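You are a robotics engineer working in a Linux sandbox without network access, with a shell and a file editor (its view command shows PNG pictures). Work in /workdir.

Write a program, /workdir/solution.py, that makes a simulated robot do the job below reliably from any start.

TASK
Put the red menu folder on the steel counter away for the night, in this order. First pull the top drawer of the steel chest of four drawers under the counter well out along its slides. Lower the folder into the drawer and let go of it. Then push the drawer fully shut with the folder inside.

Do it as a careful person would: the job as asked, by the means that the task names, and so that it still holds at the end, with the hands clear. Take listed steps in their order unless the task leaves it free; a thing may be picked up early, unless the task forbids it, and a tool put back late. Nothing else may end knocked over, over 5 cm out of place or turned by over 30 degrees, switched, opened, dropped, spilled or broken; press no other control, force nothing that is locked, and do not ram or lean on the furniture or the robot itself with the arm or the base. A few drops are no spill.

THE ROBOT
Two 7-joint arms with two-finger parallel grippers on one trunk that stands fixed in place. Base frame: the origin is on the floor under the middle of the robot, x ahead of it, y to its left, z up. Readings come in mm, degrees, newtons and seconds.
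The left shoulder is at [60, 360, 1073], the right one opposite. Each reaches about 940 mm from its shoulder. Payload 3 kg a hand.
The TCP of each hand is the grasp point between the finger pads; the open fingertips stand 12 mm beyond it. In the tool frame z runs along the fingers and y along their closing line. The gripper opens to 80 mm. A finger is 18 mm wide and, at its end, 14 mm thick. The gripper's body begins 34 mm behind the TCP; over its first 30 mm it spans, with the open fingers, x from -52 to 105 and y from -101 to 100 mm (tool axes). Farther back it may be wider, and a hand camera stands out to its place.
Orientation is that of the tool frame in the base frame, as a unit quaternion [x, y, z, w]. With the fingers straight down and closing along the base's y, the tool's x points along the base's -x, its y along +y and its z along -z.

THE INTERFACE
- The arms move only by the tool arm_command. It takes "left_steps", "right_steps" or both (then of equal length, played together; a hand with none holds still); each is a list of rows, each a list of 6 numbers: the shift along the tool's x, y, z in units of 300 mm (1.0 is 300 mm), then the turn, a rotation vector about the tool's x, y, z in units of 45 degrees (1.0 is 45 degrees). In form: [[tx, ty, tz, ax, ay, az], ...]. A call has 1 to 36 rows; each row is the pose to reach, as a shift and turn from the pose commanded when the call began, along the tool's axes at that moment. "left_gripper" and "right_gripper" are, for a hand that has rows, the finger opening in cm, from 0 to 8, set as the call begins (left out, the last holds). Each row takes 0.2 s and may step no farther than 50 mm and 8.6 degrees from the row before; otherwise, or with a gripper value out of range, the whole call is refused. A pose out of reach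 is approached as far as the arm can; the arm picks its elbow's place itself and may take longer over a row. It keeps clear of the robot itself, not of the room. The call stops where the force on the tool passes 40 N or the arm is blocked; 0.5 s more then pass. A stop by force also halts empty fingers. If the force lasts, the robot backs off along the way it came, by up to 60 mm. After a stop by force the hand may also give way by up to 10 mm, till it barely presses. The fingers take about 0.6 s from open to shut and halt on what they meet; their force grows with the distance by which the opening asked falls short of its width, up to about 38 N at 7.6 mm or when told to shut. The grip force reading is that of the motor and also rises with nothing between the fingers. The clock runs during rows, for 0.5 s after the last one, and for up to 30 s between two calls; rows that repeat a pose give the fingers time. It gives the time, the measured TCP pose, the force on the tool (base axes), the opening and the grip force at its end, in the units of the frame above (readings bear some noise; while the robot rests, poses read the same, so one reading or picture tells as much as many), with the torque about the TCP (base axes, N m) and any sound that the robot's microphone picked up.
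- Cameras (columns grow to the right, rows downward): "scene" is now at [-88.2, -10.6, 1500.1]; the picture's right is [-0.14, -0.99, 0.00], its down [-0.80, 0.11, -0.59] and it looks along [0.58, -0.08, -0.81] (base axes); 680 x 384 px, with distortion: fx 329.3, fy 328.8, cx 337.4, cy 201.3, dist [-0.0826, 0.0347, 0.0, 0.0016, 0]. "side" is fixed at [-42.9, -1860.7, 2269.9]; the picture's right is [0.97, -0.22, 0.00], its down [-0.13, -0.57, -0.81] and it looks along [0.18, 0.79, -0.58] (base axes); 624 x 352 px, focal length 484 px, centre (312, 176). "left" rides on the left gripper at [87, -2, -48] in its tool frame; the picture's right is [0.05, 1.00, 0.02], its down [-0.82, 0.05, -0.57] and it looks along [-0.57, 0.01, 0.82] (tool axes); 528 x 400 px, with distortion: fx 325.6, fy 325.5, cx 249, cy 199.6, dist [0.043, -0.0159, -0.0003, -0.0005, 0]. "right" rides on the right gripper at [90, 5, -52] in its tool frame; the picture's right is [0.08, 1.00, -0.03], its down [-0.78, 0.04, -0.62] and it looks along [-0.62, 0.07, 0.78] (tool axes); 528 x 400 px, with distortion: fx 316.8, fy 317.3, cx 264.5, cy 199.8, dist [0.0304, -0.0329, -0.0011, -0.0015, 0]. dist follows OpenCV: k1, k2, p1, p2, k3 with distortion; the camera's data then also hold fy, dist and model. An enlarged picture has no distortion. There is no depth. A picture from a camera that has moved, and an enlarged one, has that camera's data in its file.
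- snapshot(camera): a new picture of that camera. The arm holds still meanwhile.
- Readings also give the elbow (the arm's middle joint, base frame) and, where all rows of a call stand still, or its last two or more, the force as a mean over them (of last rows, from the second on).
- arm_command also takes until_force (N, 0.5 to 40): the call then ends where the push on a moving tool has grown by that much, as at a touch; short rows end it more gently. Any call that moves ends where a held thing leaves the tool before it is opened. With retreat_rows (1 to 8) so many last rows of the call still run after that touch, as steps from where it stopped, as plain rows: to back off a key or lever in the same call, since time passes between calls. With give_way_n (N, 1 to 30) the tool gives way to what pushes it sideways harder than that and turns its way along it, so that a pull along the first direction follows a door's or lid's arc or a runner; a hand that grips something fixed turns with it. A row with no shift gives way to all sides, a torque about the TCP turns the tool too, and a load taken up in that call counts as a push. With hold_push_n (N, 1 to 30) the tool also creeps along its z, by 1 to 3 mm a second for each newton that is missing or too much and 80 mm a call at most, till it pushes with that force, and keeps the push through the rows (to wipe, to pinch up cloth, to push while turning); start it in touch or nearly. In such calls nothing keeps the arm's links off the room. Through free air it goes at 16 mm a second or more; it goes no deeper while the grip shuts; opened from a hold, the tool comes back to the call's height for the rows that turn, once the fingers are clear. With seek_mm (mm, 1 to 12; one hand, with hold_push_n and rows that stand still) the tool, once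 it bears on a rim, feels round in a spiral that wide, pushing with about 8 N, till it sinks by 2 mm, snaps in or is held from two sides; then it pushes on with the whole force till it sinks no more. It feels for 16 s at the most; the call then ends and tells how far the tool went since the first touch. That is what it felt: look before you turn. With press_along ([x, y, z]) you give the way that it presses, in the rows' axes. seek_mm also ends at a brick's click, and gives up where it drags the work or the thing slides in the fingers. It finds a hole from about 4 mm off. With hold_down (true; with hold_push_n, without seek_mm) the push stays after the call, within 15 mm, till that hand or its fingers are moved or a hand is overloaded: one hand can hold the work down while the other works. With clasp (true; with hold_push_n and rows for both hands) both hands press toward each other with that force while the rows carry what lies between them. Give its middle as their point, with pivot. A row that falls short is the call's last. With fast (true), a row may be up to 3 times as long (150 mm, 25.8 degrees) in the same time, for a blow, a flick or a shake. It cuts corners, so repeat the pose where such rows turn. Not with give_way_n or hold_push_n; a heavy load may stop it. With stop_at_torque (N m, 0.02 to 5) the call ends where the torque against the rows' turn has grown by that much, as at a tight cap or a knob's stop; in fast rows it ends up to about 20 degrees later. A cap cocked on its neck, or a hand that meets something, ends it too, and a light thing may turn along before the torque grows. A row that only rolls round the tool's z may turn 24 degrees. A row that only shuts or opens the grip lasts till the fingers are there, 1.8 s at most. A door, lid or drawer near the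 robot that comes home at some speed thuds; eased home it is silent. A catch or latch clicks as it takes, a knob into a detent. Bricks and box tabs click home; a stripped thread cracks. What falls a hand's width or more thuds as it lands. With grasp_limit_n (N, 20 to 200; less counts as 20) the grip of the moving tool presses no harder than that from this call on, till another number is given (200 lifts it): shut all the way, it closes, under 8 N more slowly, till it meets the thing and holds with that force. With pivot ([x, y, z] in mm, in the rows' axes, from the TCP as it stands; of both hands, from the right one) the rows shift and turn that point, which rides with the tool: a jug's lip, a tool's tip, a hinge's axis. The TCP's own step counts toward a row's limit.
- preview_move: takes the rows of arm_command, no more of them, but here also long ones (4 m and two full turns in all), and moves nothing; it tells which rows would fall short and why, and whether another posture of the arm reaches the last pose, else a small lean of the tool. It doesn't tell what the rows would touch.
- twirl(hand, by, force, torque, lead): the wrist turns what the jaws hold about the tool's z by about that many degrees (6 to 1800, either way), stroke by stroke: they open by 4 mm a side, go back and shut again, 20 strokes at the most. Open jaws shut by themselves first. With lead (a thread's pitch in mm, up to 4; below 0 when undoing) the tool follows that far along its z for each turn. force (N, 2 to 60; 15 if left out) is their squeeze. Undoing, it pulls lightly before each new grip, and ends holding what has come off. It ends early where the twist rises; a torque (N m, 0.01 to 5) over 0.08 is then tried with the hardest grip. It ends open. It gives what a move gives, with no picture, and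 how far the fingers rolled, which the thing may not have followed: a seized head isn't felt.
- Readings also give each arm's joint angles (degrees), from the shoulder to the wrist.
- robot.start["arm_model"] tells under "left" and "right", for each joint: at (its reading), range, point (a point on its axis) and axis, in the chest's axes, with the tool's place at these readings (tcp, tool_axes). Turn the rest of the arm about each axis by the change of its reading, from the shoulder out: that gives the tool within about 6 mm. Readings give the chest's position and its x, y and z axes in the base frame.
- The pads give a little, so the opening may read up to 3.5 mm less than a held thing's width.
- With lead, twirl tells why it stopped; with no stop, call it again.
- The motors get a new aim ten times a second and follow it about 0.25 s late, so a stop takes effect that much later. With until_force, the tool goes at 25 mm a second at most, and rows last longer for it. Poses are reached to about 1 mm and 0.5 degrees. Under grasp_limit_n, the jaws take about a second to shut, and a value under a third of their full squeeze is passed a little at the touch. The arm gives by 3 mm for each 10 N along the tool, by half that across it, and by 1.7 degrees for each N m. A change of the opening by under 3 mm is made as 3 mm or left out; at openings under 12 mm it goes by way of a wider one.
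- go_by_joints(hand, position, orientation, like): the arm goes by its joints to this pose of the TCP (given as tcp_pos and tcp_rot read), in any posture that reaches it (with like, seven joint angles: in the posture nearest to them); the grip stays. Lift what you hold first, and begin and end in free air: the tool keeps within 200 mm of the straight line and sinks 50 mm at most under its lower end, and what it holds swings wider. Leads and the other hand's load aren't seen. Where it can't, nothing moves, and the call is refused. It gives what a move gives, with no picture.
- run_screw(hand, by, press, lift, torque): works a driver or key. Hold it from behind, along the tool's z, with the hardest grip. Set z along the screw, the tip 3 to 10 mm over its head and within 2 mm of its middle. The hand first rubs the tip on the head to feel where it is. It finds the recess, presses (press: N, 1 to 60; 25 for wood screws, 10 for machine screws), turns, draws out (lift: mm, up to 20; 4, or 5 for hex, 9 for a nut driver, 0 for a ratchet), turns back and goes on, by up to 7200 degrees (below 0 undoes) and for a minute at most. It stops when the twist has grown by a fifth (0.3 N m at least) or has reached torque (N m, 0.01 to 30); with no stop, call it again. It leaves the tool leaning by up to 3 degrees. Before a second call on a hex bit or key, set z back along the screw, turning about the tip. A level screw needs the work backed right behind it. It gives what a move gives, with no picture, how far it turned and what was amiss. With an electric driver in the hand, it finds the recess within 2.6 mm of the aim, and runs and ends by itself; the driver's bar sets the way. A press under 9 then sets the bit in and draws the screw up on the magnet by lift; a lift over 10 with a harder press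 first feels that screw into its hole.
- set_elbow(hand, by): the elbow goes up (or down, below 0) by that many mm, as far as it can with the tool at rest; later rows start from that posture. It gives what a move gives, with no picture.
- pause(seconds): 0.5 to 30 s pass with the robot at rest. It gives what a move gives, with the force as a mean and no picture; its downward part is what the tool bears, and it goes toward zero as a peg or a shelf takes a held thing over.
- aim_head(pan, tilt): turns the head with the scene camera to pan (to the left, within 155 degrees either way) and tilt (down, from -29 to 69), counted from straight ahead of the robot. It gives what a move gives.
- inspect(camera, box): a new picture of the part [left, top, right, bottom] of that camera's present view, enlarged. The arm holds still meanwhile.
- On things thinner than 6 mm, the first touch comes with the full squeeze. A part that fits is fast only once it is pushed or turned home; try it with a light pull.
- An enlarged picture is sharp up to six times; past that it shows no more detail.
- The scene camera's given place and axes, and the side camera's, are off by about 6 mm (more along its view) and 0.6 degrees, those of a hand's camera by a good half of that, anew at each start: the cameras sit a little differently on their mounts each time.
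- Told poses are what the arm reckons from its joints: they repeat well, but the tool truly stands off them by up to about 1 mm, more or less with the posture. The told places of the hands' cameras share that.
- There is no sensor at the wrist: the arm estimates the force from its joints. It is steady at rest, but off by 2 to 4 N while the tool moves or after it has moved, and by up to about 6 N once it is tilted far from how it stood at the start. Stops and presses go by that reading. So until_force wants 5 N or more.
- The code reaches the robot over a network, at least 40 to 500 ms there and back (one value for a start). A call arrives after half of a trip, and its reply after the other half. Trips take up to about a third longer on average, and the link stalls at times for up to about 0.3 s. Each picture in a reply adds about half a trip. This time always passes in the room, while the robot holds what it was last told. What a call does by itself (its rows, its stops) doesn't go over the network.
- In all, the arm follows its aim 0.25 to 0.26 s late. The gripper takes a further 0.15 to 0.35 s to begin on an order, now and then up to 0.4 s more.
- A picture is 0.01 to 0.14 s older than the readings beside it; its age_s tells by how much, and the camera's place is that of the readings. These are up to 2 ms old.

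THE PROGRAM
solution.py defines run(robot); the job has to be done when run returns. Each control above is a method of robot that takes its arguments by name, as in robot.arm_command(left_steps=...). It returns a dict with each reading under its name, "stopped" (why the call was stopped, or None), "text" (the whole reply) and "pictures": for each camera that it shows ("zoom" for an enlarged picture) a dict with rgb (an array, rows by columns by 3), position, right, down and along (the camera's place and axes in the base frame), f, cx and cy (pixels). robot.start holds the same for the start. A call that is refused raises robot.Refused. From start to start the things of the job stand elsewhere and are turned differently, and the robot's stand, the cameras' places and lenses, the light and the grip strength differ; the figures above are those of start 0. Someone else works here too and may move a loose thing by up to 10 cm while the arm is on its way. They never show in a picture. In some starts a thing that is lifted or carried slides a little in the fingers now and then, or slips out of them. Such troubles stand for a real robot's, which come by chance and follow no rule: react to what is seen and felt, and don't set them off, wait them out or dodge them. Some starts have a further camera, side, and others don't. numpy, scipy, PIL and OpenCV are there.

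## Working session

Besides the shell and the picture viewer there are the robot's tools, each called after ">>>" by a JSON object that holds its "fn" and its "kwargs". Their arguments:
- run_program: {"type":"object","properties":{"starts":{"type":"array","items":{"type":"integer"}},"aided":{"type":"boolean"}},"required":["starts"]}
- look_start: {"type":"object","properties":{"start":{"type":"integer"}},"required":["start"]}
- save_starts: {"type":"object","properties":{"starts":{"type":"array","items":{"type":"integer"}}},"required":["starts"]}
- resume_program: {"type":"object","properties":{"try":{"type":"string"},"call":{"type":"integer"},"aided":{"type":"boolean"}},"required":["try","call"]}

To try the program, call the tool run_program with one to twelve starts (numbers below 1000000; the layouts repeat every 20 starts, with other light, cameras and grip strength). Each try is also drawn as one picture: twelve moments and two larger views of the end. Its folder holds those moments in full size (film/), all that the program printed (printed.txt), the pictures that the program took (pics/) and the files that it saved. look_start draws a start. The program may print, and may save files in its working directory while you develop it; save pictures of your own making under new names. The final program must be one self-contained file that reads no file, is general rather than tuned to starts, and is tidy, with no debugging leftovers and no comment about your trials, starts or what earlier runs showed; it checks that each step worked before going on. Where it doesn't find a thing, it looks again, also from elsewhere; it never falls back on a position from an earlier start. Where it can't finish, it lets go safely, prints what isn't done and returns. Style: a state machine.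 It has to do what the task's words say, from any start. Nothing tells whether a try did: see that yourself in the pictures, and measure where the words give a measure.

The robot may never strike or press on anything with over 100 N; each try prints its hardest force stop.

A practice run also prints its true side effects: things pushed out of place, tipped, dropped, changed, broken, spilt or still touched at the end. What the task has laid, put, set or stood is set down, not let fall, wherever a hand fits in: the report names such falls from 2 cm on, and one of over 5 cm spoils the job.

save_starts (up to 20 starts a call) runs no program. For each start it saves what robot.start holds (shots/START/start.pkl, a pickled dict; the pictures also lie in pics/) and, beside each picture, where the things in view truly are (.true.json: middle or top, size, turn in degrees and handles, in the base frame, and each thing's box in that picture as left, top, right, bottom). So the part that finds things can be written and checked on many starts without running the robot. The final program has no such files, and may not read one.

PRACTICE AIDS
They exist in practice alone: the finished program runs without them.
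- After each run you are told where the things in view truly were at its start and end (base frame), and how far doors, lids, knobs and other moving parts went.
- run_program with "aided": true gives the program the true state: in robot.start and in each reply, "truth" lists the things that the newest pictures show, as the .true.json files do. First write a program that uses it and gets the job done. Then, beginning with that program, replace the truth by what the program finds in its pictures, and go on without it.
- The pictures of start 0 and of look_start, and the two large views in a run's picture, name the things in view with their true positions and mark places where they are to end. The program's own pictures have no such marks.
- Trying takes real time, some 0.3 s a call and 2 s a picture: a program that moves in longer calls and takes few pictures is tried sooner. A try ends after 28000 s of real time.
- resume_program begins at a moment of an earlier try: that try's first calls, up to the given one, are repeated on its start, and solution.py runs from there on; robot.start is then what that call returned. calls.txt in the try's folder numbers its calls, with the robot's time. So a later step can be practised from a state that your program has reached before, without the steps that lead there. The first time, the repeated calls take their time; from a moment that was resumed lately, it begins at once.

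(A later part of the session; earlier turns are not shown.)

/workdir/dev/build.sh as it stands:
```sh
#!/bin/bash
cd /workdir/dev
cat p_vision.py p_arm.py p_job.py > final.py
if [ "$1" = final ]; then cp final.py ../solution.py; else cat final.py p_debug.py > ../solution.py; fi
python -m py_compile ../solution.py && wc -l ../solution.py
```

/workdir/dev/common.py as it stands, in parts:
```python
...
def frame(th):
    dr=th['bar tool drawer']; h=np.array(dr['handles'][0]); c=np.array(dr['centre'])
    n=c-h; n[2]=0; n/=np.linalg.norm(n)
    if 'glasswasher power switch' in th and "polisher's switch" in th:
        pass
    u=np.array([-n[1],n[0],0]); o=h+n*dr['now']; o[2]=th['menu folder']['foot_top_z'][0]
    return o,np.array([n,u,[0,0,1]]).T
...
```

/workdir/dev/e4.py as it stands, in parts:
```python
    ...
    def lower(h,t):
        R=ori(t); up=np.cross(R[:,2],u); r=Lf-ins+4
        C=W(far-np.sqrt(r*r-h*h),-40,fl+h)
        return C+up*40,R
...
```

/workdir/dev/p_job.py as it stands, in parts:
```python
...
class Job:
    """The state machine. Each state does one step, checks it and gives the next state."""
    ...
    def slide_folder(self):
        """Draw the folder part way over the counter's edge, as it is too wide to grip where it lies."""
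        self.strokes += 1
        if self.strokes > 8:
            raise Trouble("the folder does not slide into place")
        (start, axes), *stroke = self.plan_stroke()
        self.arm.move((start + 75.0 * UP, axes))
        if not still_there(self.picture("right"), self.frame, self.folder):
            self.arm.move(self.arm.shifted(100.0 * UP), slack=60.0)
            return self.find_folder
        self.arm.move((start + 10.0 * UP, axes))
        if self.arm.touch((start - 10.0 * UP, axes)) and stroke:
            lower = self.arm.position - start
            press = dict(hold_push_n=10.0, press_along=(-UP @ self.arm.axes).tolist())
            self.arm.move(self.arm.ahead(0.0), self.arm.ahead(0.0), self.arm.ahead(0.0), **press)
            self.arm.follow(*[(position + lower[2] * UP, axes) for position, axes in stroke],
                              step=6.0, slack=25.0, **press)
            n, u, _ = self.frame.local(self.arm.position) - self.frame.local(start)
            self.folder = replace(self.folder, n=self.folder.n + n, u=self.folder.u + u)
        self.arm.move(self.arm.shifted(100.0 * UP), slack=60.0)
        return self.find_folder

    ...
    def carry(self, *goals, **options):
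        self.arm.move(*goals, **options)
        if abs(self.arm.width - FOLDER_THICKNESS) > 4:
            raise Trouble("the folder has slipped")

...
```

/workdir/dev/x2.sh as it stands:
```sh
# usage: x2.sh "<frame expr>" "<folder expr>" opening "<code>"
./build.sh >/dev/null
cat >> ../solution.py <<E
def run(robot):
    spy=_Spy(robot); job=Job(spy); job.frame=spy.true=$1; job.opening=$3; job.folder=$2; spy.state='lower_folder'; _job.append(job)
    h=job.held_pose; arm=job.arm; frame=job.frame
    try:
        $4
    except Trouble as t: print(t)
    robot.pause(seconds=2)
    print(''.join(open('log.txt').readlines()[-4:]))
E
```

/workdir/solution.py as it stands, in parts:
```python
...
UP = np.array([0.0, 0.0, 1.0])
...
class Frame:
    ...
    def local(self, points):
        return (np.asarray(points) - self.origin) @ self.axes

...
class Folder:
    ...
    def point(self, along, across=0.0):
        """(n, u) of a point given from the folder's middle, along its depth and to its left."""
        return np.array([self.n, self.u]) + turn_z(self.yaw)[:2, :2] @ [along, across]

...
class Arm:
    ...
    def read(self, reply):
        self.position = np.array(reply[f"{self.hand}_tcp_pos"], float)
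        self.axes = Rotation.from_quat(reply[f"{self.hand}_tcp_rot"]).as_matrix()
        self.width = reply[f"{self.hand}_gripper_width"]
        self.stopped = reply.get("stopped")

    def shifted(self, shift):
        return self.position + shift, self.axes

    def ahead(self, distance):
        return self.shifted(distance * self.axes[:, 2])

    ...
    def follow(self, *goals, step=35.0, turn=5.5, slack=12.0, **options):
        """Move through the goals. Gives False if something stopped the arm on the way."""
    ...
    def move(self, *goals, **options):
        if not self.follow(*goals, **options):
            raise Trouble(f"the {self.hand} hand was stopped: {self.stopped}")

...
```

>>> {"fn": "resume_program", "kwargs": {"try": "013_start9", "call": 40, "aided": true}}

```text
start 9: the program ran to its end; ended at 114 s after 8 calls; force stops 0; side effects: none; picture: runs/027_start9/film.png
truly, at the start (base frame, mm): bar tool drawer middle [758.0, -123.0, 702.0], slid to 61.3 (shut 0.0, open 484.0); menu folder middle [701.0, -254.0, 869.0], turned 152.0 degrees; highball glass middle [469.0, -293.0, 931.0], turned -130.0 degrees; beer glass middle [374.0, -427.0, 933.0], turned 65.0 degrees; tumbler middle [547.0, -430.0, 911.0], turned 95.0 degrees; polisher's switch middle [763.0, 51.0, 901.0], turned to -0.0 degrees (shut 0.0, open 50.0); glasswasher power switch middle [408.0, -313.0, 765.0], turned to 50.0 degrees (shut 0.0, open 50.0); polishing brush middle [854.0, -35.0, 1032.0], turned to 0.0 degrees (shut 0.0, open 360.0); glasswasher programme dial middle [344.0, -390.0, 758.0], turned to -0.0 degrees (shut 0.0, open 90.0); orange middle [271.0, -538.0, 893.0], turned 93.0 degrees
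truly, at the end (base frame, mm): bar tool drawer middle [541.0, 80.0, 702.0], slid to 359.2 (shut 0.0, open 484.0); menu folder middle [451.0, 23.0, 666.0], turned 137.0 degrees; bar tool drawer top [623.0, 3.0, 655.0], turned -133.0 degrees; polisher's switch middle [763.0, 51.0, 901.0], turned to -0.0 degrees (shut 0.0, open 50.0); highball glass middle [469.0, -293.0, 931.0], turned -130.0 degrees; polishing brush middle [854.0, -35.0, 1032.0], turned to 0.0 degrees (shut 0.0, open 360.0)
truly, parts that move: bar tool drawer slides from 0 (shut) to 484 (open) mm: 61.3 at the start, 61.3 to 360.9 on the way, 359.2 at the end; polisher's switch turns from 0 (shut) to 50 (open) degrees: -0 at the start, -0 to -0 on the way, -0 at the end; glasswasher power switch turns from 0 (shut) to 50 (open) degrees: 50 at the start, 50 to 50 on the way, 50 at the end; polishing brush turns from 0 (shut) to 360 (open) degrees: 0 at the start, 0 to 0 on the way, 0 at the end; glasswasher programme dial turns from 0 (shut) to 90 (open) degrees: -0 at the start, -0 to -0 on the way, -0 at the end
the right hand was stopped: stopped in row 9 (right hand): the held thing left the tool; the commanded pose is now the measured one
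    5 t102 R  4 [-140.2 -141.    99.9] pitch 15 F [-2.2  0.  -3.4] w 21.8 g 23.4 q [ 32  23  34 124 -77  96  58]    | in tool [ -0.   1. 113.] tilt 15 foot 23 D360.9
rim
    6 t108 R 28 [-167.4  -40.1  171.8] pitch 65 F [-1.6 -1.2 -2.3] w 21.8 g 23.2 q [ 15  18  41 106 -40  69  26]    | in tool [ -0.   1. 113.] tilt 65 foot -62 D360.9
    7 t111 R 28 [-215.9  -75.7  184.4] pitch 47 F [-1.2 -1.2 -0.1] w 0.0 g 18.1 q [ 26  17  41 109 -51  83  38]  row 9 (right hand): the held thing left the tool; the commanded pose is no ['heard: thud'] | in tool [ 42. 140. 181.] tilt 45 foot -158 D358.2
```

```bash
cd /workdir/dev && ./x2.sh "Frame([637.8,-10.8,857.6],-43.03)" "Folder(79,-137.1,2.7,279,206)" 360 "arm.move(frame.pose(*job.folder.front(28),10.5,0,'right',2.7),step=8); arm.grip(0); arm.move(arm.shifted(25*UP),step=8)
        arm.move(h(100,-133,25,15,28,2),step=7,turn=1.2)
        for name,way in (('rim',[h(-50,-89,20,40,28),h(-70,-40,-60,65,28)]),):
            log(name)
            for k in range(20):
                job.arm.move(*way,step=7,turn=1.2)"
```

```text
(no output)
```

>>> {"fn": "resume_program", "kwargs": {"try": "013_start9", "call": 40, "aided": true}}

```text
start 9: the program ran to its end; ended at 145 s after 12 calls; force stops 0; side effects: menu folder was dropped, not set down; menu folder was let fall 8 cm into its place; picture: runs/028_start9/film.png
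truly, at the start (base frame, mm): bar tool drawer middle [758.0, -123.0, 702.0], slid to 61.3 (shut 0.0, open 484.0); menu folder middle [701.0, -254.0, 869.0], turned 152.0 degrees; highball glass middle [469.0, -293.0, 931.0], turned -130.0 degrees; beer glass middle [374.0, -427.0, 933.0], turned 65.0 degrees; tumbler middle [547.0, -430.0, 911.0], turned 95.0 degrees; polisher's switch middle [763.0, 51.0, 901.0], turned to -0.0 degrees (shut 0.0, open 50.0); glasswasher power switch middle [408.0, -313.0, 765.0], turned to 50.0 degrees (shut 0.0, open 50.0); polishing brush middle [854.0, -35.0, 1032.0], turned to 0.0 degrees (shut 0.0, open 360.0); glasswasher programme dial middle [344.0, -390.0, 758.0], turned to -0.0 degrees (shut 0.0, open 90.0); orange middle [271.0, -538.0, 893.0], turned 93.0 degrees
truly, at the end (base frame, mm): bar tool drawer middle [540.0, 81.0, 702.0], slid to 360.3 (shut 0.0, open 484.0); menu folder middle [564.0, 124.0, 668.0], turned 130.0 degrees; bar tool drawer top [623.0, 3.0, 655.0], turned -133.0 degrees; polisher's switch middle [763.0, 51.0, 901.0], turned to -0.0 degrees (shut 0.0, open 50.0); highball glass middle [469.0, -293.0, 931.0], turned -130.0 degrees; polishing brush middle [854.0, -35.0, 1032.0], turned to 0.0 degrees (shut 0.0, open 360.0)
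truly, parts that move: bar tool drawer slides from 0 (shut) to 484 (open) mm: 61.3 at the start, 61.3 to 360.9 on the way, 360.3 at the end; polisher's switch turns from 0 (shut) to 50 (open) degrees: -0 at the start, -0 to -0 on the way, -0 at the end; glasswasher power switch turns from 0 (shut) to 50 (open) degrees: 50 at the start, 50 to 50 on the way, 50 at the end; polishing brush turns from 0 (shut) to 360 (open) degrees: 0 at the start, 0 to 0 on the way, 0 at the end; glasswasher programme dial turns from 0 (shut) to 90 (open) degrees: -0 at the start, -0 to -0 on the way, -0 at the end
the right hand was stopped: stopped in row 31 (right hand): the held thing left the tool; the commanded pose is now the measured one
    8 t124 R  6 [-166.5  -40.1  171.7] pitch 65 F [-1.6 -2.  -3.3] w 21.8 g 23.2 q [ 15  18  41 106 -40  69  26]    | in tool [ -0.   1. 114.] tilt 65 foot -65 D360.9
    9 t132 R 36 [-185.6  -54.   176.4] pitch 58 F [-1.5 -1.4 -3.4] w 21.8 g 22.9 q [ 20  17  40 108 -44  74  31]    | in tool [  1.   1. 114.] tilt 58 foot -47 D360.9
   10 t134 R  6 [-166.7  -39.8  172.5] pitch 65 F [-0.6 -0.1 -3.9] w 21.8 g 22.8 q [ 16  18  40 106 -40  69  26]    | in tool [  1.   1. 114.] tilt 65 foot -64 D360.9
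   11 t141 R 36 [-203.8  -66.6  180.7] pitch 52 F [-0.6  0.   1. ] w 0.0 g 18.1 q [ 24  16  39 108 -48  78  35]  row 31 (right hand): the held thing left the tool; the commanded pose is n ['heard: thud'] | in tool [-120.  158.  244.] tilt 30 foot -201 D360.3
```

```bash
cd /workdir/dev && python - <<'E'
s=open('p_job.py').read()
old=s[s.index("            self.arm.move(self.arm.ahead(0.0), self.arm.ahead(0.0), self.arm.ahead(0.0), **press)"):s.index("            n, u, _ = self.frame.local(self.arm.position) - self.frame.local(start)")]
new='''            if self.arm.follow(*[self.arm.ahead(0.0)] * 3, **press):
                self.arm.follow(*[(position + lower[2] * UP, axes) for position, axes in stroke],
                                step=6.0, slack=25.0, **press)
'''
s=s.replace(old,new)
open('p_job.py','w').write(s)
E
./build.sh && cat >> ../solution.py <<'E'
def _stress(self):
    self.robot.state='lower_folder'
    folder, arm, h = self.folder, self.arm, self.held_pose
    far_n, far_u = folder.point(folder.depth / 2)
    self.carry(arm.shifted(25.0 * UP), step=8.0)
    r=self.robot.pause(seconds=0.5); t0=r['time']; print('grip',r['right_finger_force'],r['right_gripper_width'])
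    try:
        self.carry(h((far_n + 30) / 2, far_u, 25, 12, 28, folder.yaw), h(30, far_u, 25, 30, 28, folder.yaw), step=25.0, turn=4.0)
        for k in range(14): arm.move(*([h(-50,-120,20,40,28),h(-70,-70,-60,65,28)]*2),step=25-k*0.1,turn=4)
    finally:
        print('held for',self.robot.pause(seconds=0.5)['time']-t0)
Job.lower_folder=_stress
E
```

```text
825 ../solution.py
```

>>> {"fn": "run_program", "kwargs": {"starts": [29,49,20,40,43,10,2,6], "aided": true}}

```text
start 29: the program ran to its end; ended at 174 s after 60 calls; force stops 1, the hardest at 40 N; side effects: menu folder tipped; menu folder is still touched; picture: runs/029_start29/film.png
truly, at the start (base frame, mm): bar tool drawer middle [758.0, -123.0, 702.0], slid to 61.3 (shut 0.0, open 484.0); menu folder middle [701.0, -254.0, 869.0], turned 152.0 degrees; highball glass middle [469.0, -293.0, 931.0], turned -130.0 degrees; tumbler middle [547.0, -430.0, 911.0], turned 95.0 degrees; beer glass middle [374.0, -427.0, 933.0], turned 65.0 degrees; polishing brush middle [854.0, -35.0, 1032.0], turned to 0.0 degrees (shut 0.0, open 360.0); glasswasher power switch middle [408.0, -313.0, 765.0], turned to 50.0 degrees (shut 0.0, open 50.0); polisher's switch middle [763.0, 51.0, 901.0], turned to -0.0 degrees (shut 0.0, open 50.0); lid of the cherry well middle [823.0, -498.0, 921.0], turned to -0.0 degrees (shut 0.0, open 95.0); lid of the olive well middle [891.0, -425.0, 921.0], turned to -0.0 degrees (shut 0.0, open 95.0); vinegar bottle middle [909.0, -415.0, 1209.0], turned 27.0 degrees; lid of the onion well middle [754.0, -571.0, 921.0], turned to -0.0 degrees (shut 0.0, open 95.0); glasswasher programme dial middle [344.0, -390.0, 758.0], turned to -0.0 degrees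 (shut 0.0, open 90.0); garnish caddy middle [725.0, -612.0, 887.0], turned -133.0 degrees
truly, at the end (base frame, mm): bar tool drawer middle [543.0, 78.0, 702.0], slid to 356.0 (shut 0.0, open 484.0); menu folder middle [502.0, 7.0, 928.0], turned 135.0 degrees; bar tool drawer top [626.0, 1.0, 655.0], turned -133.0 degrees; polisher's switch middle [763.0, 51.0, 901.0], turned to -0.0 degrees (shut 0.0, open 50.0); highball glass middle [469.0, -293.0, 931.0], turned -130.0 degrees; polishing brush middle [854.0, -35.0, 1032.0], turned to 0.0 degrees (shut 0.0, open 360.0); glasswasher power switch middle [408.0, -313.0, 765.0], turned to 50.0 degrees (shut 0.0, open 50.0); bottle opener middle [647.0, 212.0, 657.0], turned -92.0 degrees
truly, parts that move: bar tool drawer slides from 0 (shut) to 484 (open) mm: 61.3 at the start, 61.2 to 356 on the way, 356 at the end; polishing brush turns from 0 (shut) to 360 (open) degrees: 0 at the start, 0 to 0 on the way, 0 at the end; glasswasher power switch turns from 0 (shut) to 50 (open) degrees: 50 at the start, 50 to 50 on the way, 50 at the end; polisher's switch turns from 0 (shut) to 50 (open) degrees: -0 at the start, -0 to -0 on the way, -0 at the end; lid of the cherry well turns from 0 (shut) to 95 (open) degrees: -0 at the start, -0 to -0 on the way, -0 at the end; lid of the olive well turns from 0 (shut) to 95 (open) degrees: -0 at the start, -0 to -0 on the way, -0 at the end; lid of the onion well turns from 0 (shut) to 95 (open) degrees: -0 at the start, -0 to -0 on the way, -0 at the end; glasswasher programme dial turns from 0 (shut) to 90 (open) degrees: -0 at the start, -0 to -0 on the way, -0 at the end
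grip 39.7 22.0
held for 90.50000000000001

start 49: the program ran to its end; ended at 132 s after 50 calls; force stops 0; side effects: menu folder was dropped, not set down; menu folder was let fall 16 cm into its place; picture: runs/029_start49/film.png
truly, at the start (base frame, mm): bar tool drawer middle [758.0, -123.0, 702.0], slid to 61.3 (shut 0.0, open 484.0); menu folder middle [701.0, -254.0, 869.0], turned 152.0 degrees; highball glass middle [469.0, -293.0, 931.0], turned -130.0 degrees; tumbler middle [547.0, -430.0, 911.0], turned 95.0 degrees; polishing brush middle [854.0, -35.0, 1032.0], turned to 0.0 degrees (shut 0.0, open 360.0); vinegar bottle middle [909.0, -415.0, 1209.0], turned 27.0 degrees; beer glass middle [374.0, -427.0, 933.0], turned 65.0 degrees; polisher's switch middle [763.0, 51.0, 901.0], turned to -0.0 degrees (shut 0.0, open 50.0); lid of the cherry well middle [823.0, -498.0, 921.0], turned to -0.0 degrees (shut 0.0, open 95.0); lid of the olive well middle [891.0, -425.0, 921.0], turned to -0.0 degrees (shut 0.0, open 95.0); olive middle [875.0, -432.0, 873.0], turned 91.0 degrees; olive oil bottle middle [992.0, -342.0, 1209.0], turned 27.0 degrees; lid of the onion well middle [754.0, -571.0, 921.0], turned to -0.0 degrees (shut 0.0, open 95.0); glasswasher power switch middle [408.0, -313.0, 765.0], turned to 50.0 degrees (shut 0.0, open 50.0); cherry middle [848.0, -512.0, 873.0], turned -61.0 degrees; olive middle [914.0, -438.0, 873.0], turned -155.0 degrees
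truly, at the end (base frame, mm): bar tool drawer middle [543.0, 78.0, 702.0], slid to 356.4 (shut 0.0, open 484.0); menu folder middle [444.0, 2.0, 666.0], turned 139.0 degrees; bar tool drawer top [625.0, 1.0, 655.0], turned -133.0 degrees; highball glass middle [469.0, -293.0, 931.0], turned -130.0 degrees; polisher's switch middle [763.0, 51.0, 901.0], turned to -0.0 degrees (shut 0.0, open 50.0)
truly, parts that move: bar tool drawer slides from 0 (shut) to 484 (open) mm: 61.3 at the start, 61.3 to 359 on the way, 356.4 at the end; polishing brush turns from 0 (shut) to 360 (open) degrees: 0 at the start, 0 to 0 on the way, 0 at the end; polisher's switch turns from 0 (shut) to 50 (open) degrees: -0 at the start, -0 to -0 on the way, -0 at the end; lid of the cherry well turns from 0 (shut) to 95 (open) degrees: -0 at the start, -0 to -0 on the way, -0 at the end; lid of the olive well turns from 0 (shut) to 95 (open) degrees: -0 at the start, -0 to -0 on the way, -0 at the end; lid of the onion well turns from 0 (shut) to 95 (open) degrees: -0 at the start, -0 to -0 on the way, -0 at the end; glasswasher power switch turns from 0 (shut) to 50 (open) degrees: 50 at the start, 50 to 50 on the way, 50 at the end; glasswasher programme dial turns from 0 (shut) to 90 (open) degrees: -0 at the start, -0 to -0 on the way, -0 at the end
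grip 45.2 21.8
held for 29.099999999999994
Setback in _stress: the right hand was stopped: stopped in row 21 (right hand): the held thing left the tool; the commanded pose is now the measured one

start 20: the program ran to its end; ended at 174 s after 60 calls; force stops 0; side effects: menu folder tipped; menu folder is still touched; picture: runs/029_start20/film.png
truly, at the start (base frame, mm): bar tool drawer middle [827.0, 85.0, 704.0], slid to 26.9 (shut 0.0, open 484.0); menu folder middle [761.0, -19.0, 871.0], turned 5.0 degrees; highball glass middle [737.0, -253.0, 933.0], turned -79.0 degrees; polisher's switch middle [667.0, 203.0, 903.0], turned to -0.0 degrees (shut 0.0, open 50.0); polishing brush middle [792.0, 213.0, 1034.0], turned to 0.0 degrees (shut 0.0, open 360.0); tumbler middle [820.0, -296.0, 913.0], turned 130.0 degrees; beer glass middle [762.0, -413.0, 935.0], turned 77.0 degrees; glasswasher power switch middle [698.0, -304.0, 767.0], turned to 50.0 degrees (shut 0.0, open 50.0); glasswasher programme dial middle [711.0, -404.0, 760.0], turned to -0.0 degrees (shut 0.0, open 90.0)
truly, at the end (base frame, mm): bar tool drawer middle [455.0, 55.0, 704.0], slid to 400.1 (shut 0.0, open 484.0); menu folder middle [513.0, -1.0, 932.0], turned 5.0 degrees; bar tool drawer top [568.0, 64.0, 658.0], turned -85.0 degrees; polisher's switch middle [667.0, 203.0, 903.0], turned to -0.0 degrees (shut 0.0, open 50.0); highball glass middle [737.0, -253.0, 933.0], turned -79.0 degrees; polishing brush middle [792.0, 213.0, 1034.0], turned to 0.0 degrees (shut 0.0, open 360.0)
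truly, parts that move: bar tool drawer slides from 0 (shut) to 484 (open) mm: 26.9 at the start, 26.9 to 400.1 on the way, 400.1 at the end; polisher's switch turns from 0 (shut) to 50 (open) degrees: -0 at the start, -0 to -0 on the way, -0 at the end; polishing brush turns from 0 (shut) to 360 (open) degrees: 0 at the start, 0 to 0 on the way, 0 at the end; glasswasher power switch turns from 0 (shut) to 50 (open) degrees: 50 at the start, 50 to 50 on the way, 50 at the end; glasswasher programme dial turns from 0 (shut) to 90 (open) degrees: -0 at the start, -0 to -0 on the way, -0 at the end; coaster drawer slides from 0 (shut) to 484 (open) mm: 0 at the start, 0 to 0 on the way, 0 at the end; lid of the olive well turns from 0 (shut) to 95 (open) degrees: -0 at the start, -0 to -0 on the way, -0 at the end; lid of the cherry well turns from 0 (shut) to 95 (open) degrees: -0 at the start, -0 to -0 on the way, -0 at the end
grip 36.8 20.4
held for 90.10000000000001

start 40: the program ran to its end; ended at 184 s after 60 calls; force stops 0; side effects: menu folder tipped; menu folder is still touched; picture: runs/029_start40/film.png
truly, at the start (base frame, mm): bar tool drawer middle [827.0, 85.0, 704.0], slid to 26.9 (shut 0.0, open 484.0); menu folder middle [761.0, -19.0, 871.0], turned 5.0 degrees; highball glass middle [736.0, -253.0, 933.0], turned -79.0 degrees; tumbler middle [820.0, -296.0, 913.0], turned 130.0 degrees; polisher's switch middle [667.0, 203.0, 903.0], turned to -0.0 degrees (shut 0.0, open 50.0); polishing brush middle [792.0, 213.0, 1034.0], turned to 0.0 degrees (shut 0.0, open 360.0); beer glass middle [762.0, -413.0, 935.0], turned 77.0 degrees; glasswasher power switch middle [698.0, -304.0, 767.0], turned to 50.0 degrees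 (shut 0.0, open 50.0); glasswasher programme dial middle [711.0, -404.0, 760.0], turned to -0.0 degrees (shut 0.0, open 90.0); orange middle [805.0, -548.0, 895.0], turned 104.0 degrees
truly, at the end (base frame, mm): bar tool drawer middle [459.0, 55.0, 704.0], slid to 396.5 (shut 0.0, open 484.0); menu folder middle [518.0, -14.0, 934.0], turned 2.0 degrees; bar tool drawer top [572.0, 65.0, 658.0], turned -85.0 degrees; polisher's switch middle [667.0, 203.0, 903.0], turned to -0.0 degrees (shut 0.0, open 50.0); highball glass middle [736.0, -253.0, 933.0], turned -79.0 degrees; polishing brush middle [792.0, 213.0, 1034.0], turned to 0.0 degrees (shut 0.0, open 360.0)
truly, parts that move: bar tool drawer slides from 0 (shut) to 484 (open) mm: 26.9 at the start, 26.5 to 396.5 on the way, 396.5 at the end; polisher's switch turns from 0 (shut) to 50 (open) degrees: -0 at the start, -0 to -0 on the way, -0 at the end; polishing brush turns from 0 (shut) to 360 (open) degrees: 0 at the start, 0 to 0 on the way, 0 at the end; glasswasher power switch turns from 0 (shut) to 50 (open) degrees: 50 at the start, 50 to 50 on the way, 50 at the end; glasswasher programme dial turns from 0 (shut) to 90 (open) degrees: -0 at the start, -0 to -0 on the way, -0 at the end; coaster drawer slides from 0 (shut) to 484 (open) mm: 0 at the start, 0 to 0 on the way, 0 at the end; lid of the olive well turns from 0 (shut) to 95 (open) degrees: -0 at the start, -0 to -0 on the way, -0 at the end; lid of the cherry well turns from 0 (shut) to 95 (open) degrees: -0 at the start, -0 to -0 on the way, -0 at the end
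grip 22.2 20.3
held for 92.9

start 43: the program ran to its end; ended at 190 s after 61 calls; force stops 0; side effects: menu folder tipped; menu folder is still touched; picture: runs/029_start43/film.png
truly, at the start (base frame, mm): bar tool drawer middle [854.0, 28.0, 704.0], slid to 31.9 (shut 0.0, open 484.0); menu folder middle [921.0, -130.0, 870.0], turned 109.0 degrees; polishing brush middle [820.0, 155.0, 1034.0], turned to 0.0 degrees (shut 0.0, open 360.0); polisher's switch middle [695.0, 141.0, 903.0], turned to -0.0 degrees (shut 0.0, open 50.0); highball glass middle [769.0, -337.0, 932.0], turned -65.0 degrees; glasswasher power switch middle [743.0, -365.0, 767.0], turned to 50.0 degrees (shut 0.0, open 50.0); beer glass middle [843.0, -505.0, 935.0], turned 106.0 degrees
truly, at the end (base frame, mm): bar tool drawer middle [490.0, -14.0, 704.0], slid to 398.2 (shut 0.0, open 484.0); menu folder middle [572.0, -91.0, 892.0], turned 97.0 degrees; bar tool drawer top [603.0, -1.0, 657.0], turned -84.0 degrees; polisher's switch middle [695.0, 141.0, 903.0], turned to -0.0 degrees (shut 0.0, open 50.0); highball glass middle [769.0, -337.0, 932.0], turned -65.0 degrees; polishing brush middle [820.0, 155.0, 1034.0], turned to 0.0 degrees (shut 0.0, open 360.0); bottle opener middle [485.0, 200.0, 659.0], turned -84.0 degrees
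truly, parts that move: bar tool drawer slides from 0 (shut) to 484 (open) mm: 31.9 at the start, 31.8 to 398.2 on the way, 398.2 at the end; polishing brush turns from 0 (shut) to 360 (open) degrees: 0 at the start, 0 to 0 on the way, 0 at the end; polisher's switch turns from 0 (shut) to 50 (open) degrees: -0 at the start, -0 to -0 on the way, -0 at the end; glasswasher power switch turns from 0 (shut) to 50 (open) degrees: 50 at the start, 50 to 50 on the way, 50 at the end; glasswasher programme dial turns from 0 (shut) to 90 (open) degrees: -0 at the start, -0 to -0 on the way, -0 at the end; coaster drawer slides from 0 (shut) to 484 (open) mm: 0 at the start, 0 to 0 on the way, 0 at the end; lid of the olive well turns from 0 (shut) to 95 (open) degrees: -0 at the start, -0 to -0 on the way, -0 at the end; lid of the cherry well turns from 0 (shut) to 95 (open) degrees: -0 at the start, -0 to -0 on the way, -0 at the end
grip 36.9 21.2
held for 91.60000000000001

start 10: the program ran to its end; ended at 193 s after 60 calls; force stops 1, the hardest at 40 N; side effects: menu folder tipped; menu folder is still touched; picture: runs/029_start10/film.png
truly, at the start (base frame, mm): bar tool drawer middle [839.0, -158.0, 709.0], slid to 0.0 (shut 0.0, open 484.0); menu folder middle [721.0, -271.0, 876.0], turned -47.0 degrees; highball glass middle [515.0, -314.0, 938.0], turned 154.0 degrees; polisher's switch middle [794.0, 57.0, 908.0], turned to -0.0 degrees (shut 0.0, open 50.0); polishing brush middle [888.0, -27.0, 1039.0], turned to 0.0 degrees (shut 0.0, open 360.0); beer glass middle [471.0, -515.0, 940.0], turned 142.0 degrees; glasswasher power switch middle [447.0, -314.0, 772.0], turned to 50.0 degrees (shut 0.0, open 50.0); tumbler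 middle [603.0, -560.0, 918.0], turned 84.0 degrees; lid of the cherry well middle [865.0, -491.0, 928.0], turned to -0.0 degrees (shut 0.0, open 95.0); lid of the olive well middle [932.0, -416.0, 928.0], turned to -0.0 degrees (shut 0.0, open 95.0); lid of the onion well middle [799.0, -565.0, 928.0], turned to -0.0 degrees (shut 0.0, open 95.0); glasswasher programme dial middle [385.0, -392.0, 765.0], turned to -0.0 degrees (shut 0.0, open 90.0); onion middle [826.0, -577.0, 880.0], turned 10.0 degrees; lid of the caper berry well middle [732.0, -639.0, 928.0], turned to -0.0 degrees (shut 0.0, open 95.0); garnish caddy middle [770.0, -607.0, 895.0], turned -132.0 degrees
truly, at the end (base frame, mm): bar tool drawer middle [541.0, 110.0, 709.0], slid to 400.3 (shut 0.0, open 484.0); menu folder middle [532.0, 20.0, 939.0], turned -44.0 degrees; bar tool drawer top [626.0, 34.0, 662.0], turned -132.0 degrees; polisher's switch middle [794.0, 57.0, 908.0], turned to -0.0 degrees (shut 0.0, open 50.0); highball glass middle [515.0, -314.0, 938.0], turned 154.0 degrees; polishing brush middle [888.0, -27.0, 1039.0], turned to 0.0 degrees (shut 0.0, open 360.0)
truly, parts that move: bar tool drawer slides from 0 (shut) to 484 (open) mm: 0 at the start, 0 to 400.3 on the way, 400.3 at the end; polisher's switch turns from 0 (shut) to 50 (open) degrees: -0 at the start, -0 to -0 on the way, -0 at the end; polishing brush turns from 0 (shut) to 360 (open) degrees: 0 at the start, 0 to 0 on the way, 0 at the end; glasswasher power switch turns from 0 (shut) to 50 (open) degrees: 50 at the start, 50 to 50 on the way, 50 at the end; lid of the cherry well turns from 0 (shut) to 95 (open) degrees: -0 at the start, -0 to -0 on the way, -0 at the end; lid of the olive well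 turns from 0 (shut) to 95 (open) degrees: -0 at the start, -0 to -0 on the way, -0 at the end; lid of the onion well turns from 0 (shut) to 95 (open) degrees: -0 at the start, -0 to -0 on the way, -0 at the end; glasswasher programme dial turns from 0 (shut) to 90 (open) degrees: -0 at the start, -0 to -0 on the way, -0 at the end
grip 36.0 21.6
held for 93.80000000000001

start 2: the program ran to its end; ended at 106 s after 56 calls; force stops 1, the hardest at 40 N; side effects: menu folder was dropped, not set down; menu folder was let fall 8 cm into its place; picture: runs/029_start2/film.png
truly, at the start (base frame, mm): bar tool drawer middle [886.0, -46.0, 708.0], slid to 0.0 (shut 0.0, open 484.0); menu folder middle [859.0, -192.0, 874.0], turned -18.0 degrees; polisher's switch middle [707.0, 80.0, 906.0], turned to -0.0 degrees (shut 0.0, open 50.0); polishing brush middle [832.0, 83.0, 1037.0], turned to 0.0 degrees (shut 0.0, open 360.0); beer glass middle [746.0, -599.0, 939.0], turned 152.0 degrees; glasswasher power switch middle [708.0, -428.0, 771.0], turned to 50.0 degrees (shut 0.0, open 50.0); highball glass middle [842.0, -451.0, 936.0], turned -147.0 degrees; glasswasher programme dial middle [715.0, -528.0, 764.0], turned to -0.0 degrees (shut 0.0, open 90.0)
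truly, at the end (base frame, mm): bar tool drawer middle [484.0, -55.0, 708.0], slid to 402.5 (shut 0.0, open 484.0); menu folder middle [504.0, -66.0, 671.0], turned -27.0 degrees; bar tool drawer top [597.0, -52.0, 661.0], turned -89.0 degrees; polisher's switch middle [707.0, 80.0, 906.0], turned to -0.0 degrees (shut 0.0, open 50.0)
truly, parts that move: bar tool drawer slides from 0 (shut) to 484 (open) mm: 0 at the start, 0 to 402.7 on the way, 402.5 at the end; polisher's switch turns from 0 (shut) to 50 (open) degrees: -0 at the start, -0 to -0 on the way, -0 at the end; polishing brush turns from 0 (shut) to 360 (open) degrees: 0 at the start, 0 to 0 on the way, 0 at the end; glasswasher power switch turns from 0 (shut) to 50 (open) degrees: 50 at the start, 50 to 50 on the way, 50 at the end; glasswasher programme dial turns from 0 (shut) to 90 (open) degrees: -0 at the start, -0 to -0 on the way, -0 at the end; coaster drawer slides from 0 (shut) to 484 (open) mm: 0 at the start, 0 to 0 on the way, 0 at the end; cloth drawer slides from 0 (shut) to 484 (open) mm: 0 at the start, 0 to 0 on the way, 0 at the end; lid of the olive well turns from 0 (shut) to 95 (open) degrees: -0 at the start, -0 to -0 on the way, -0 at the end
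grip 29.9 20.4
held for 7.599999999999994
Setback in _stress: the right hand was stopped: stopped in row 18 (right hand): the held thing left the tool; the commanded pose is now the measured one

start 6: the program ran to its end; ended at 189 s after 60 calls; force stops 1, the hardest at 40 N; side effects: menu folder tipped; menu folder is still touched; picture: runs/029_start6/film.png
truly, at the start (base frame, mm): bar tool drawer middle [856.0, -131.0, 714.0], slid to 29.8 (shut 0.0, open 484.0); menu folder middle [848.0, -262.0, 880.0], turned 177.0 degrees; polisher's switch middle [720.0, 11.0, 913.0], turned to -0.0 degrees (shut 0.0, open 50.0); polishing brush middle [845.0, 0.0, 1044.0], turned to 0.0 degrees (shut 0.0, open 360.0); highball glass middle [769.0, -511.0, 942.0], turned -172.0 degrees; beer glass middle [798.0, -612.0, 945.0], turned 129.0 degrees; glasswasher power switch middle [668.0, -495.0, 777.0], turned to 50.0 degrees (shut 0.0, open 50.0)
truly, at the end (base frame, mm): bar tool drawer middle [487.0, -101.0, 714.0], slid to 400.2 (shut 0.0, open 484.0); menu folder middle [534.0, -178.0, 943.0], turned 174.0 degrees; bar tool drawer top [600.0, -110.0, 667.0], turned -95.0 degrees; polisher's switch middle [720.0, 11.0, 913.0], turned to -0.0 degrees (shut 0.0, open 50.0); polishing brush middle [845.0, 0.0, 1044.0], turned to 0.0 degrees (shut 0.0, open 360.0)
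truly, parts that move: bar tool drawer slides from 0 (shut) to 484 (open) mm: 29.8 at the start, 28.6 to 400.2 on the way, 400.2 at the end; polisher's switch turns from 0 (shut) to 50 (open) degrees: -0 at the start, -0 to -0 on the way, -0 at the end; polishing brush turns from 0 (shut) to 360 (open) degrees: 0 at the start, 0 to 0 on the way, 0 at the end; glasswasher power switch turns from 0 (shut) to 50 (open) degrees: 50 at the start, 50 to 50 on the way, 50 at the end; glasswasher programme dial turns from 0 (shut) to 90 (open) degrees: -0 at the start, -0 to -0 on the way, -0 at the end; coaster drawer slides from 0 (shut) to 484 (open) mm: 0 at the start, 0 to 0 on the way, 0 at the end; lid of the olive well turns from 0 (shut) to 95 (open) degrees: -0 at the start, -0 to -0 on the way, -0 at the end; lid of the cherry well turns from 0 (shut) to 95 (open) degrees: -0 at the start, -0 to -0 on the way, -0 at the end
grip 41.1 21.0
held for 93.19999999999999
```

```bash
cd /workdir && grep -h "limit at" runs/029*/log.txt | cut -c1-200; for s in 29 49 20 40 43 10 2 6; do echo $s $(grep -o "in tool \[[^]]*\]" runs/029_start$s/log.txt | tail -n +5 | sed 's/in tool//' | tr -d ' ' | tr '\n' ' '); done; cd dev && ./x2.sh "Frame([637.8,-10.8,857.6],-43.03)" "Folder(79,-137.1,2.7,279,206)" 360 "arm.move(frame.pose(*job.folder.front(28),10.5,0,'right',2.7),step=8); arm.grip(0); arm.move(arm.shifted(5*UP),step=8)
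        arm.move(h(125,-133,3,20,28,2),h(60,-133,3,45,28),h(30,-133,3,88,28),step=25,turn=4)
        for name,way in (('rim',[h(-130,-130,20,90,28),h(-140,-40,-60,90,28)]),):
            log(name)
            for k in range(20):
                job.arm.move(*(way*2),step=25,turn=4)"
```

```text
   32 t71 R 14 [ 176.1 -147.    35.1] pitch 84 F [-1.2  2.  -0.2] w 79.9 g 0.1 q [-29  40  47 103 -43  52 -98] {'until_force': 6.0} row 10 (right hand): the force on the tool passed its limit at 40 N 
   34 t62 R 24 [ 152.2 -143.5   33.5] pitch 84 F [0.2 0.4 1.3] w 79.9 g 0.1 q [  12   49    1   71   -3   54 -157] {'hold_push_n': 10.0} row 2 (right hand): the force on the tool passed its limit at 4
   32 t58 R 14 [ 184.2 -155.9   35.2] pitch 84 F [0.6 0.2 1.3] w 79.4 g 0.1 q [-128  -32  137  115   26   40 -150] {'until_force': 6.0} row 9 (right hand): the force on the tool passed its limit at 40
   32 t67 R 14 [ 160.1 -152.    35.5] pitch 84 F [-0.3 -1.7 -1.1] w 79.8 g 0.1 q [   2   44    5   80   -6   51 -166] {'until_force': 6.0} row 11 (right hand): the force on the tool passed its limit a
29 [1.-0.106.] [2.-0.105.] [1.0.106.] [1.0.105.] [1.0.105.] [1.0.106.] [1.0.105.] [2.0.106.] [1.0.106.] [1.0.106.] [2.1.106.] [1.0.106.] [2.0.106.] [2.1.106.] [1.0.105.] [1.1.106.]
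49 [-3.-0.108.] [-3.0.107.] [-3.0.107.] [-3.0.107.] [-3.0.107.] [-3.220.316.]
20 [-3.1.121.] [-3.1.122.] [-2.1.122.] [-3.1.122.] [-3.1.122.] [-3.1.121.] [-3.1.122.] [-3.1.121.] [-2.1.122.] [-2.1.122.] [-2.1.122.] [-3.2.122.] [-2.2.122.] [-3.1.122.] [-2.2.122.] [-3.1.122.]
40 [2.0.119.] [3.0.119.] [3.1.120.] [3.1.119.] [3.1.120.] [4.1.119.] [3.1.119.] [3.1.120.] [4.1.120.] [4.2.120.] [4.1.120.] [4.1.119.] [4.1.119.] [3.1.119.] [4.1.120.] [4.1.119.]
43 [-0.0.72.] [0.1.73.] [-0.1.73.] [0.0.73.] [0.1.73.] [-0.1.73.] [-0.1.73.] [0.1.73.] [-0.1.73.] [-0.1.73.] [0.-0.73.] [0.0.73.] [1.0.73.] [-0.1.73.] [-0.0.73.] [0.1.73.]
10 [-0.-1.111.] [0.0.110.] [1.-0.111.] [0.1.111.] [0.0.111.] [0.0.110.] [-0.0.110.] [0.-0.111.] [0.0.111.] [1.0.111.] [0.0.111.] [0.-0.111.] [1.0.110.] [0.1.111.] [0.-0.111.] [-0.0.110.]
2 [-0.0.112.] [-0.0.113.] [-146.166.255.]
6 [2.-0.110.] [2.0.110.] [2.1.111.] [2.1.110.] [2.1.110.] [2.0.111.] [3.1.110.] [2.0.110.] [2.0.110.] [3.0.111.] [2.0.111.] [3.1.111.] [2.0.111.] [3.0.110.] [3.1.110.] [3.1.110.]
```

>>> {"fn": "resume_program", "kwargs": {"try": "013_start9", "call": 40, "aided": true}}

```text
start 9: the program ran to its end; ended at 111 s after 6 calls; force stops 0; side effects: menu folder tipped; picture: runs/030_start9/film.png
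truly, at the start (base frame, mm): bar tool drawer middle [758.0, -123.0, 702.0], slid to 61.3 (shut 0.0, open 484.0); menu folder middle [701.0, -254.0, 869.0], turned 152.0 degrees; highball glass middle [469.0, -293.0, 931.0], turned -130.0 degrees; beer glass middle [374.0, -427.0, 933.0], turned 65.0 degrees; tumbler middle [547.0, -430.0, 911.0], turned 95.0 degrees; polisher's switch middle [763.0, 51.0, 901.0], turned to -0.0 degrees (shut 0.0, open 50.0); glasswasher power switch middle [408.0, -313.0, 765.0], turned to 50.0 degrees (shut 0.0, open 50.0); polishing brush middle [854.0, -35.0, 1032.0], turned to 0.0 degrees (shut 0.0, open 360.0); glasswasher programme dial middle [344.0, -390.0, 758.0], turned to -0.0 degrees (shut 0.0, open 90.0); orange middle [271.0, -538.0, 893.0], turned 93.0 degrees
truly, at the end (base frame, mm): bar tool drawer middle [539.0, 81.0, 702.0], slid to 360.9 (shut 0.0, open 484.0); menu folder middle [574.0, 79.0, 795.0], turned 138.0 degrees; bar tool drawer top [622.0, 4.0, 655.0], turned -133.0 degrees; highball glass middle [469.0, -293.0, 931.0], turned -130.0 degrees; polisher's switch middle [763.0, 51.0, 901.0], turned to -0.0 degrees (shut 0.0, open 50.0); polishing brush middle [854.0, -35.0, 1032.0], turned to 0.0 degrees (shut 0.0, open 360.0)
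truly, parts that move: bar tool drawer slides from 0 (shut) to 484 (open) mm: 61.3 at the start, 61.3 to 361 on the way, 360.9 at the end; polisher's switch turns from 0 (shut) to 50 (open) degrees: -0 at the start, -0 to -0 on the way, -0 at the end; glasswasher power switch turns from 0 (shut) to 50 (open) degrees: 50 at the start, 50 to 50 on the way, 50 at the end; polishing brush turns from 0 (shut) to 360 (open) degrees: 0 at the start, 0 to 0 on the way, 0 at the end; glasswasher programme dial turns from 0 (shut) to 90 (open) degrees: -0 at the start, -0 to -0 on the way, -0 at the end
the right hand was stopped: stopped in row 17 (right hand): the held thing left the tool; the commanded pose is now the measured one
    3 t98 R  1 [ -33.3 -142.4   15.2] pitch 1 F [-3.1 -0.4 -2.8] w 21.8 g 23.1 q [ 33  37  21 123 -94 101  68]    | in tool [  0.   0. 112.] tilt 1 foot 0 D360.9
    4 t104 R 23 [  30.1 -133.1  255.3] pitch 87 F [-1.3 -1.4 -1.4] w 21.8 g 22.8 q [  9   0  16 113  -3  66 -21]    | in tool [ -1.   0. 115.] tilt 87 foot 0 D360.9
rim
    5 t108 R 22 [-120.9 -113.5  258.2] pitch 89 F [-0.3 -1.3  0.5] w 0.0 g 18.5 q [ 16  -3  24 116   2  67  -8]  row 17 (right hand): the held thing left the tool; the commanded pose is n ['heard: thud'] | in tool [-22. -11. 300.] tilt 93 foot -202 D361.0
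```

```bash
cd /workdir && cat runs/030_start9/log.txt | cut -c1-50,75-100,135-300
```

```text
    1 t95 R  7 [ -33.3 -142.4   10.7] pitch 0 F [-0.0 q [ 33  38  21 123 -94112.] tilt 0 foot 0 D360.9
    2 t97 R  3 [ -33.1 -142.2   11.6] pitch 0 F [-23.4 q [ 33  38  21 123 -9  | in tool [ -0.  -0. 113.] tilt 0 foot 0 D360.9
    3 t98 R  1 [ -33.3 -142.4   15.2] pitch 1 F [-23.1 q [ 33  37  21 123 -9 112.] tilt 1 foot 0 D360.9
    4 t104 R 23 [  30.1 -133.1  255.3] pitch 87 F g 22.8 q [  9   0  16 113 0. 115.] tilt 87 foot 0 D360.9
rim
    5 t108 R 22 [-120.9 -113.5  258.2] pitch 89 F  18.5 q [ 16  -3  24 116  the held thing left the tool; the commanded pose is n ['heard: thud'] | in tool [-22. -11. 300.] tilt 93 foot -202 D361.0
```

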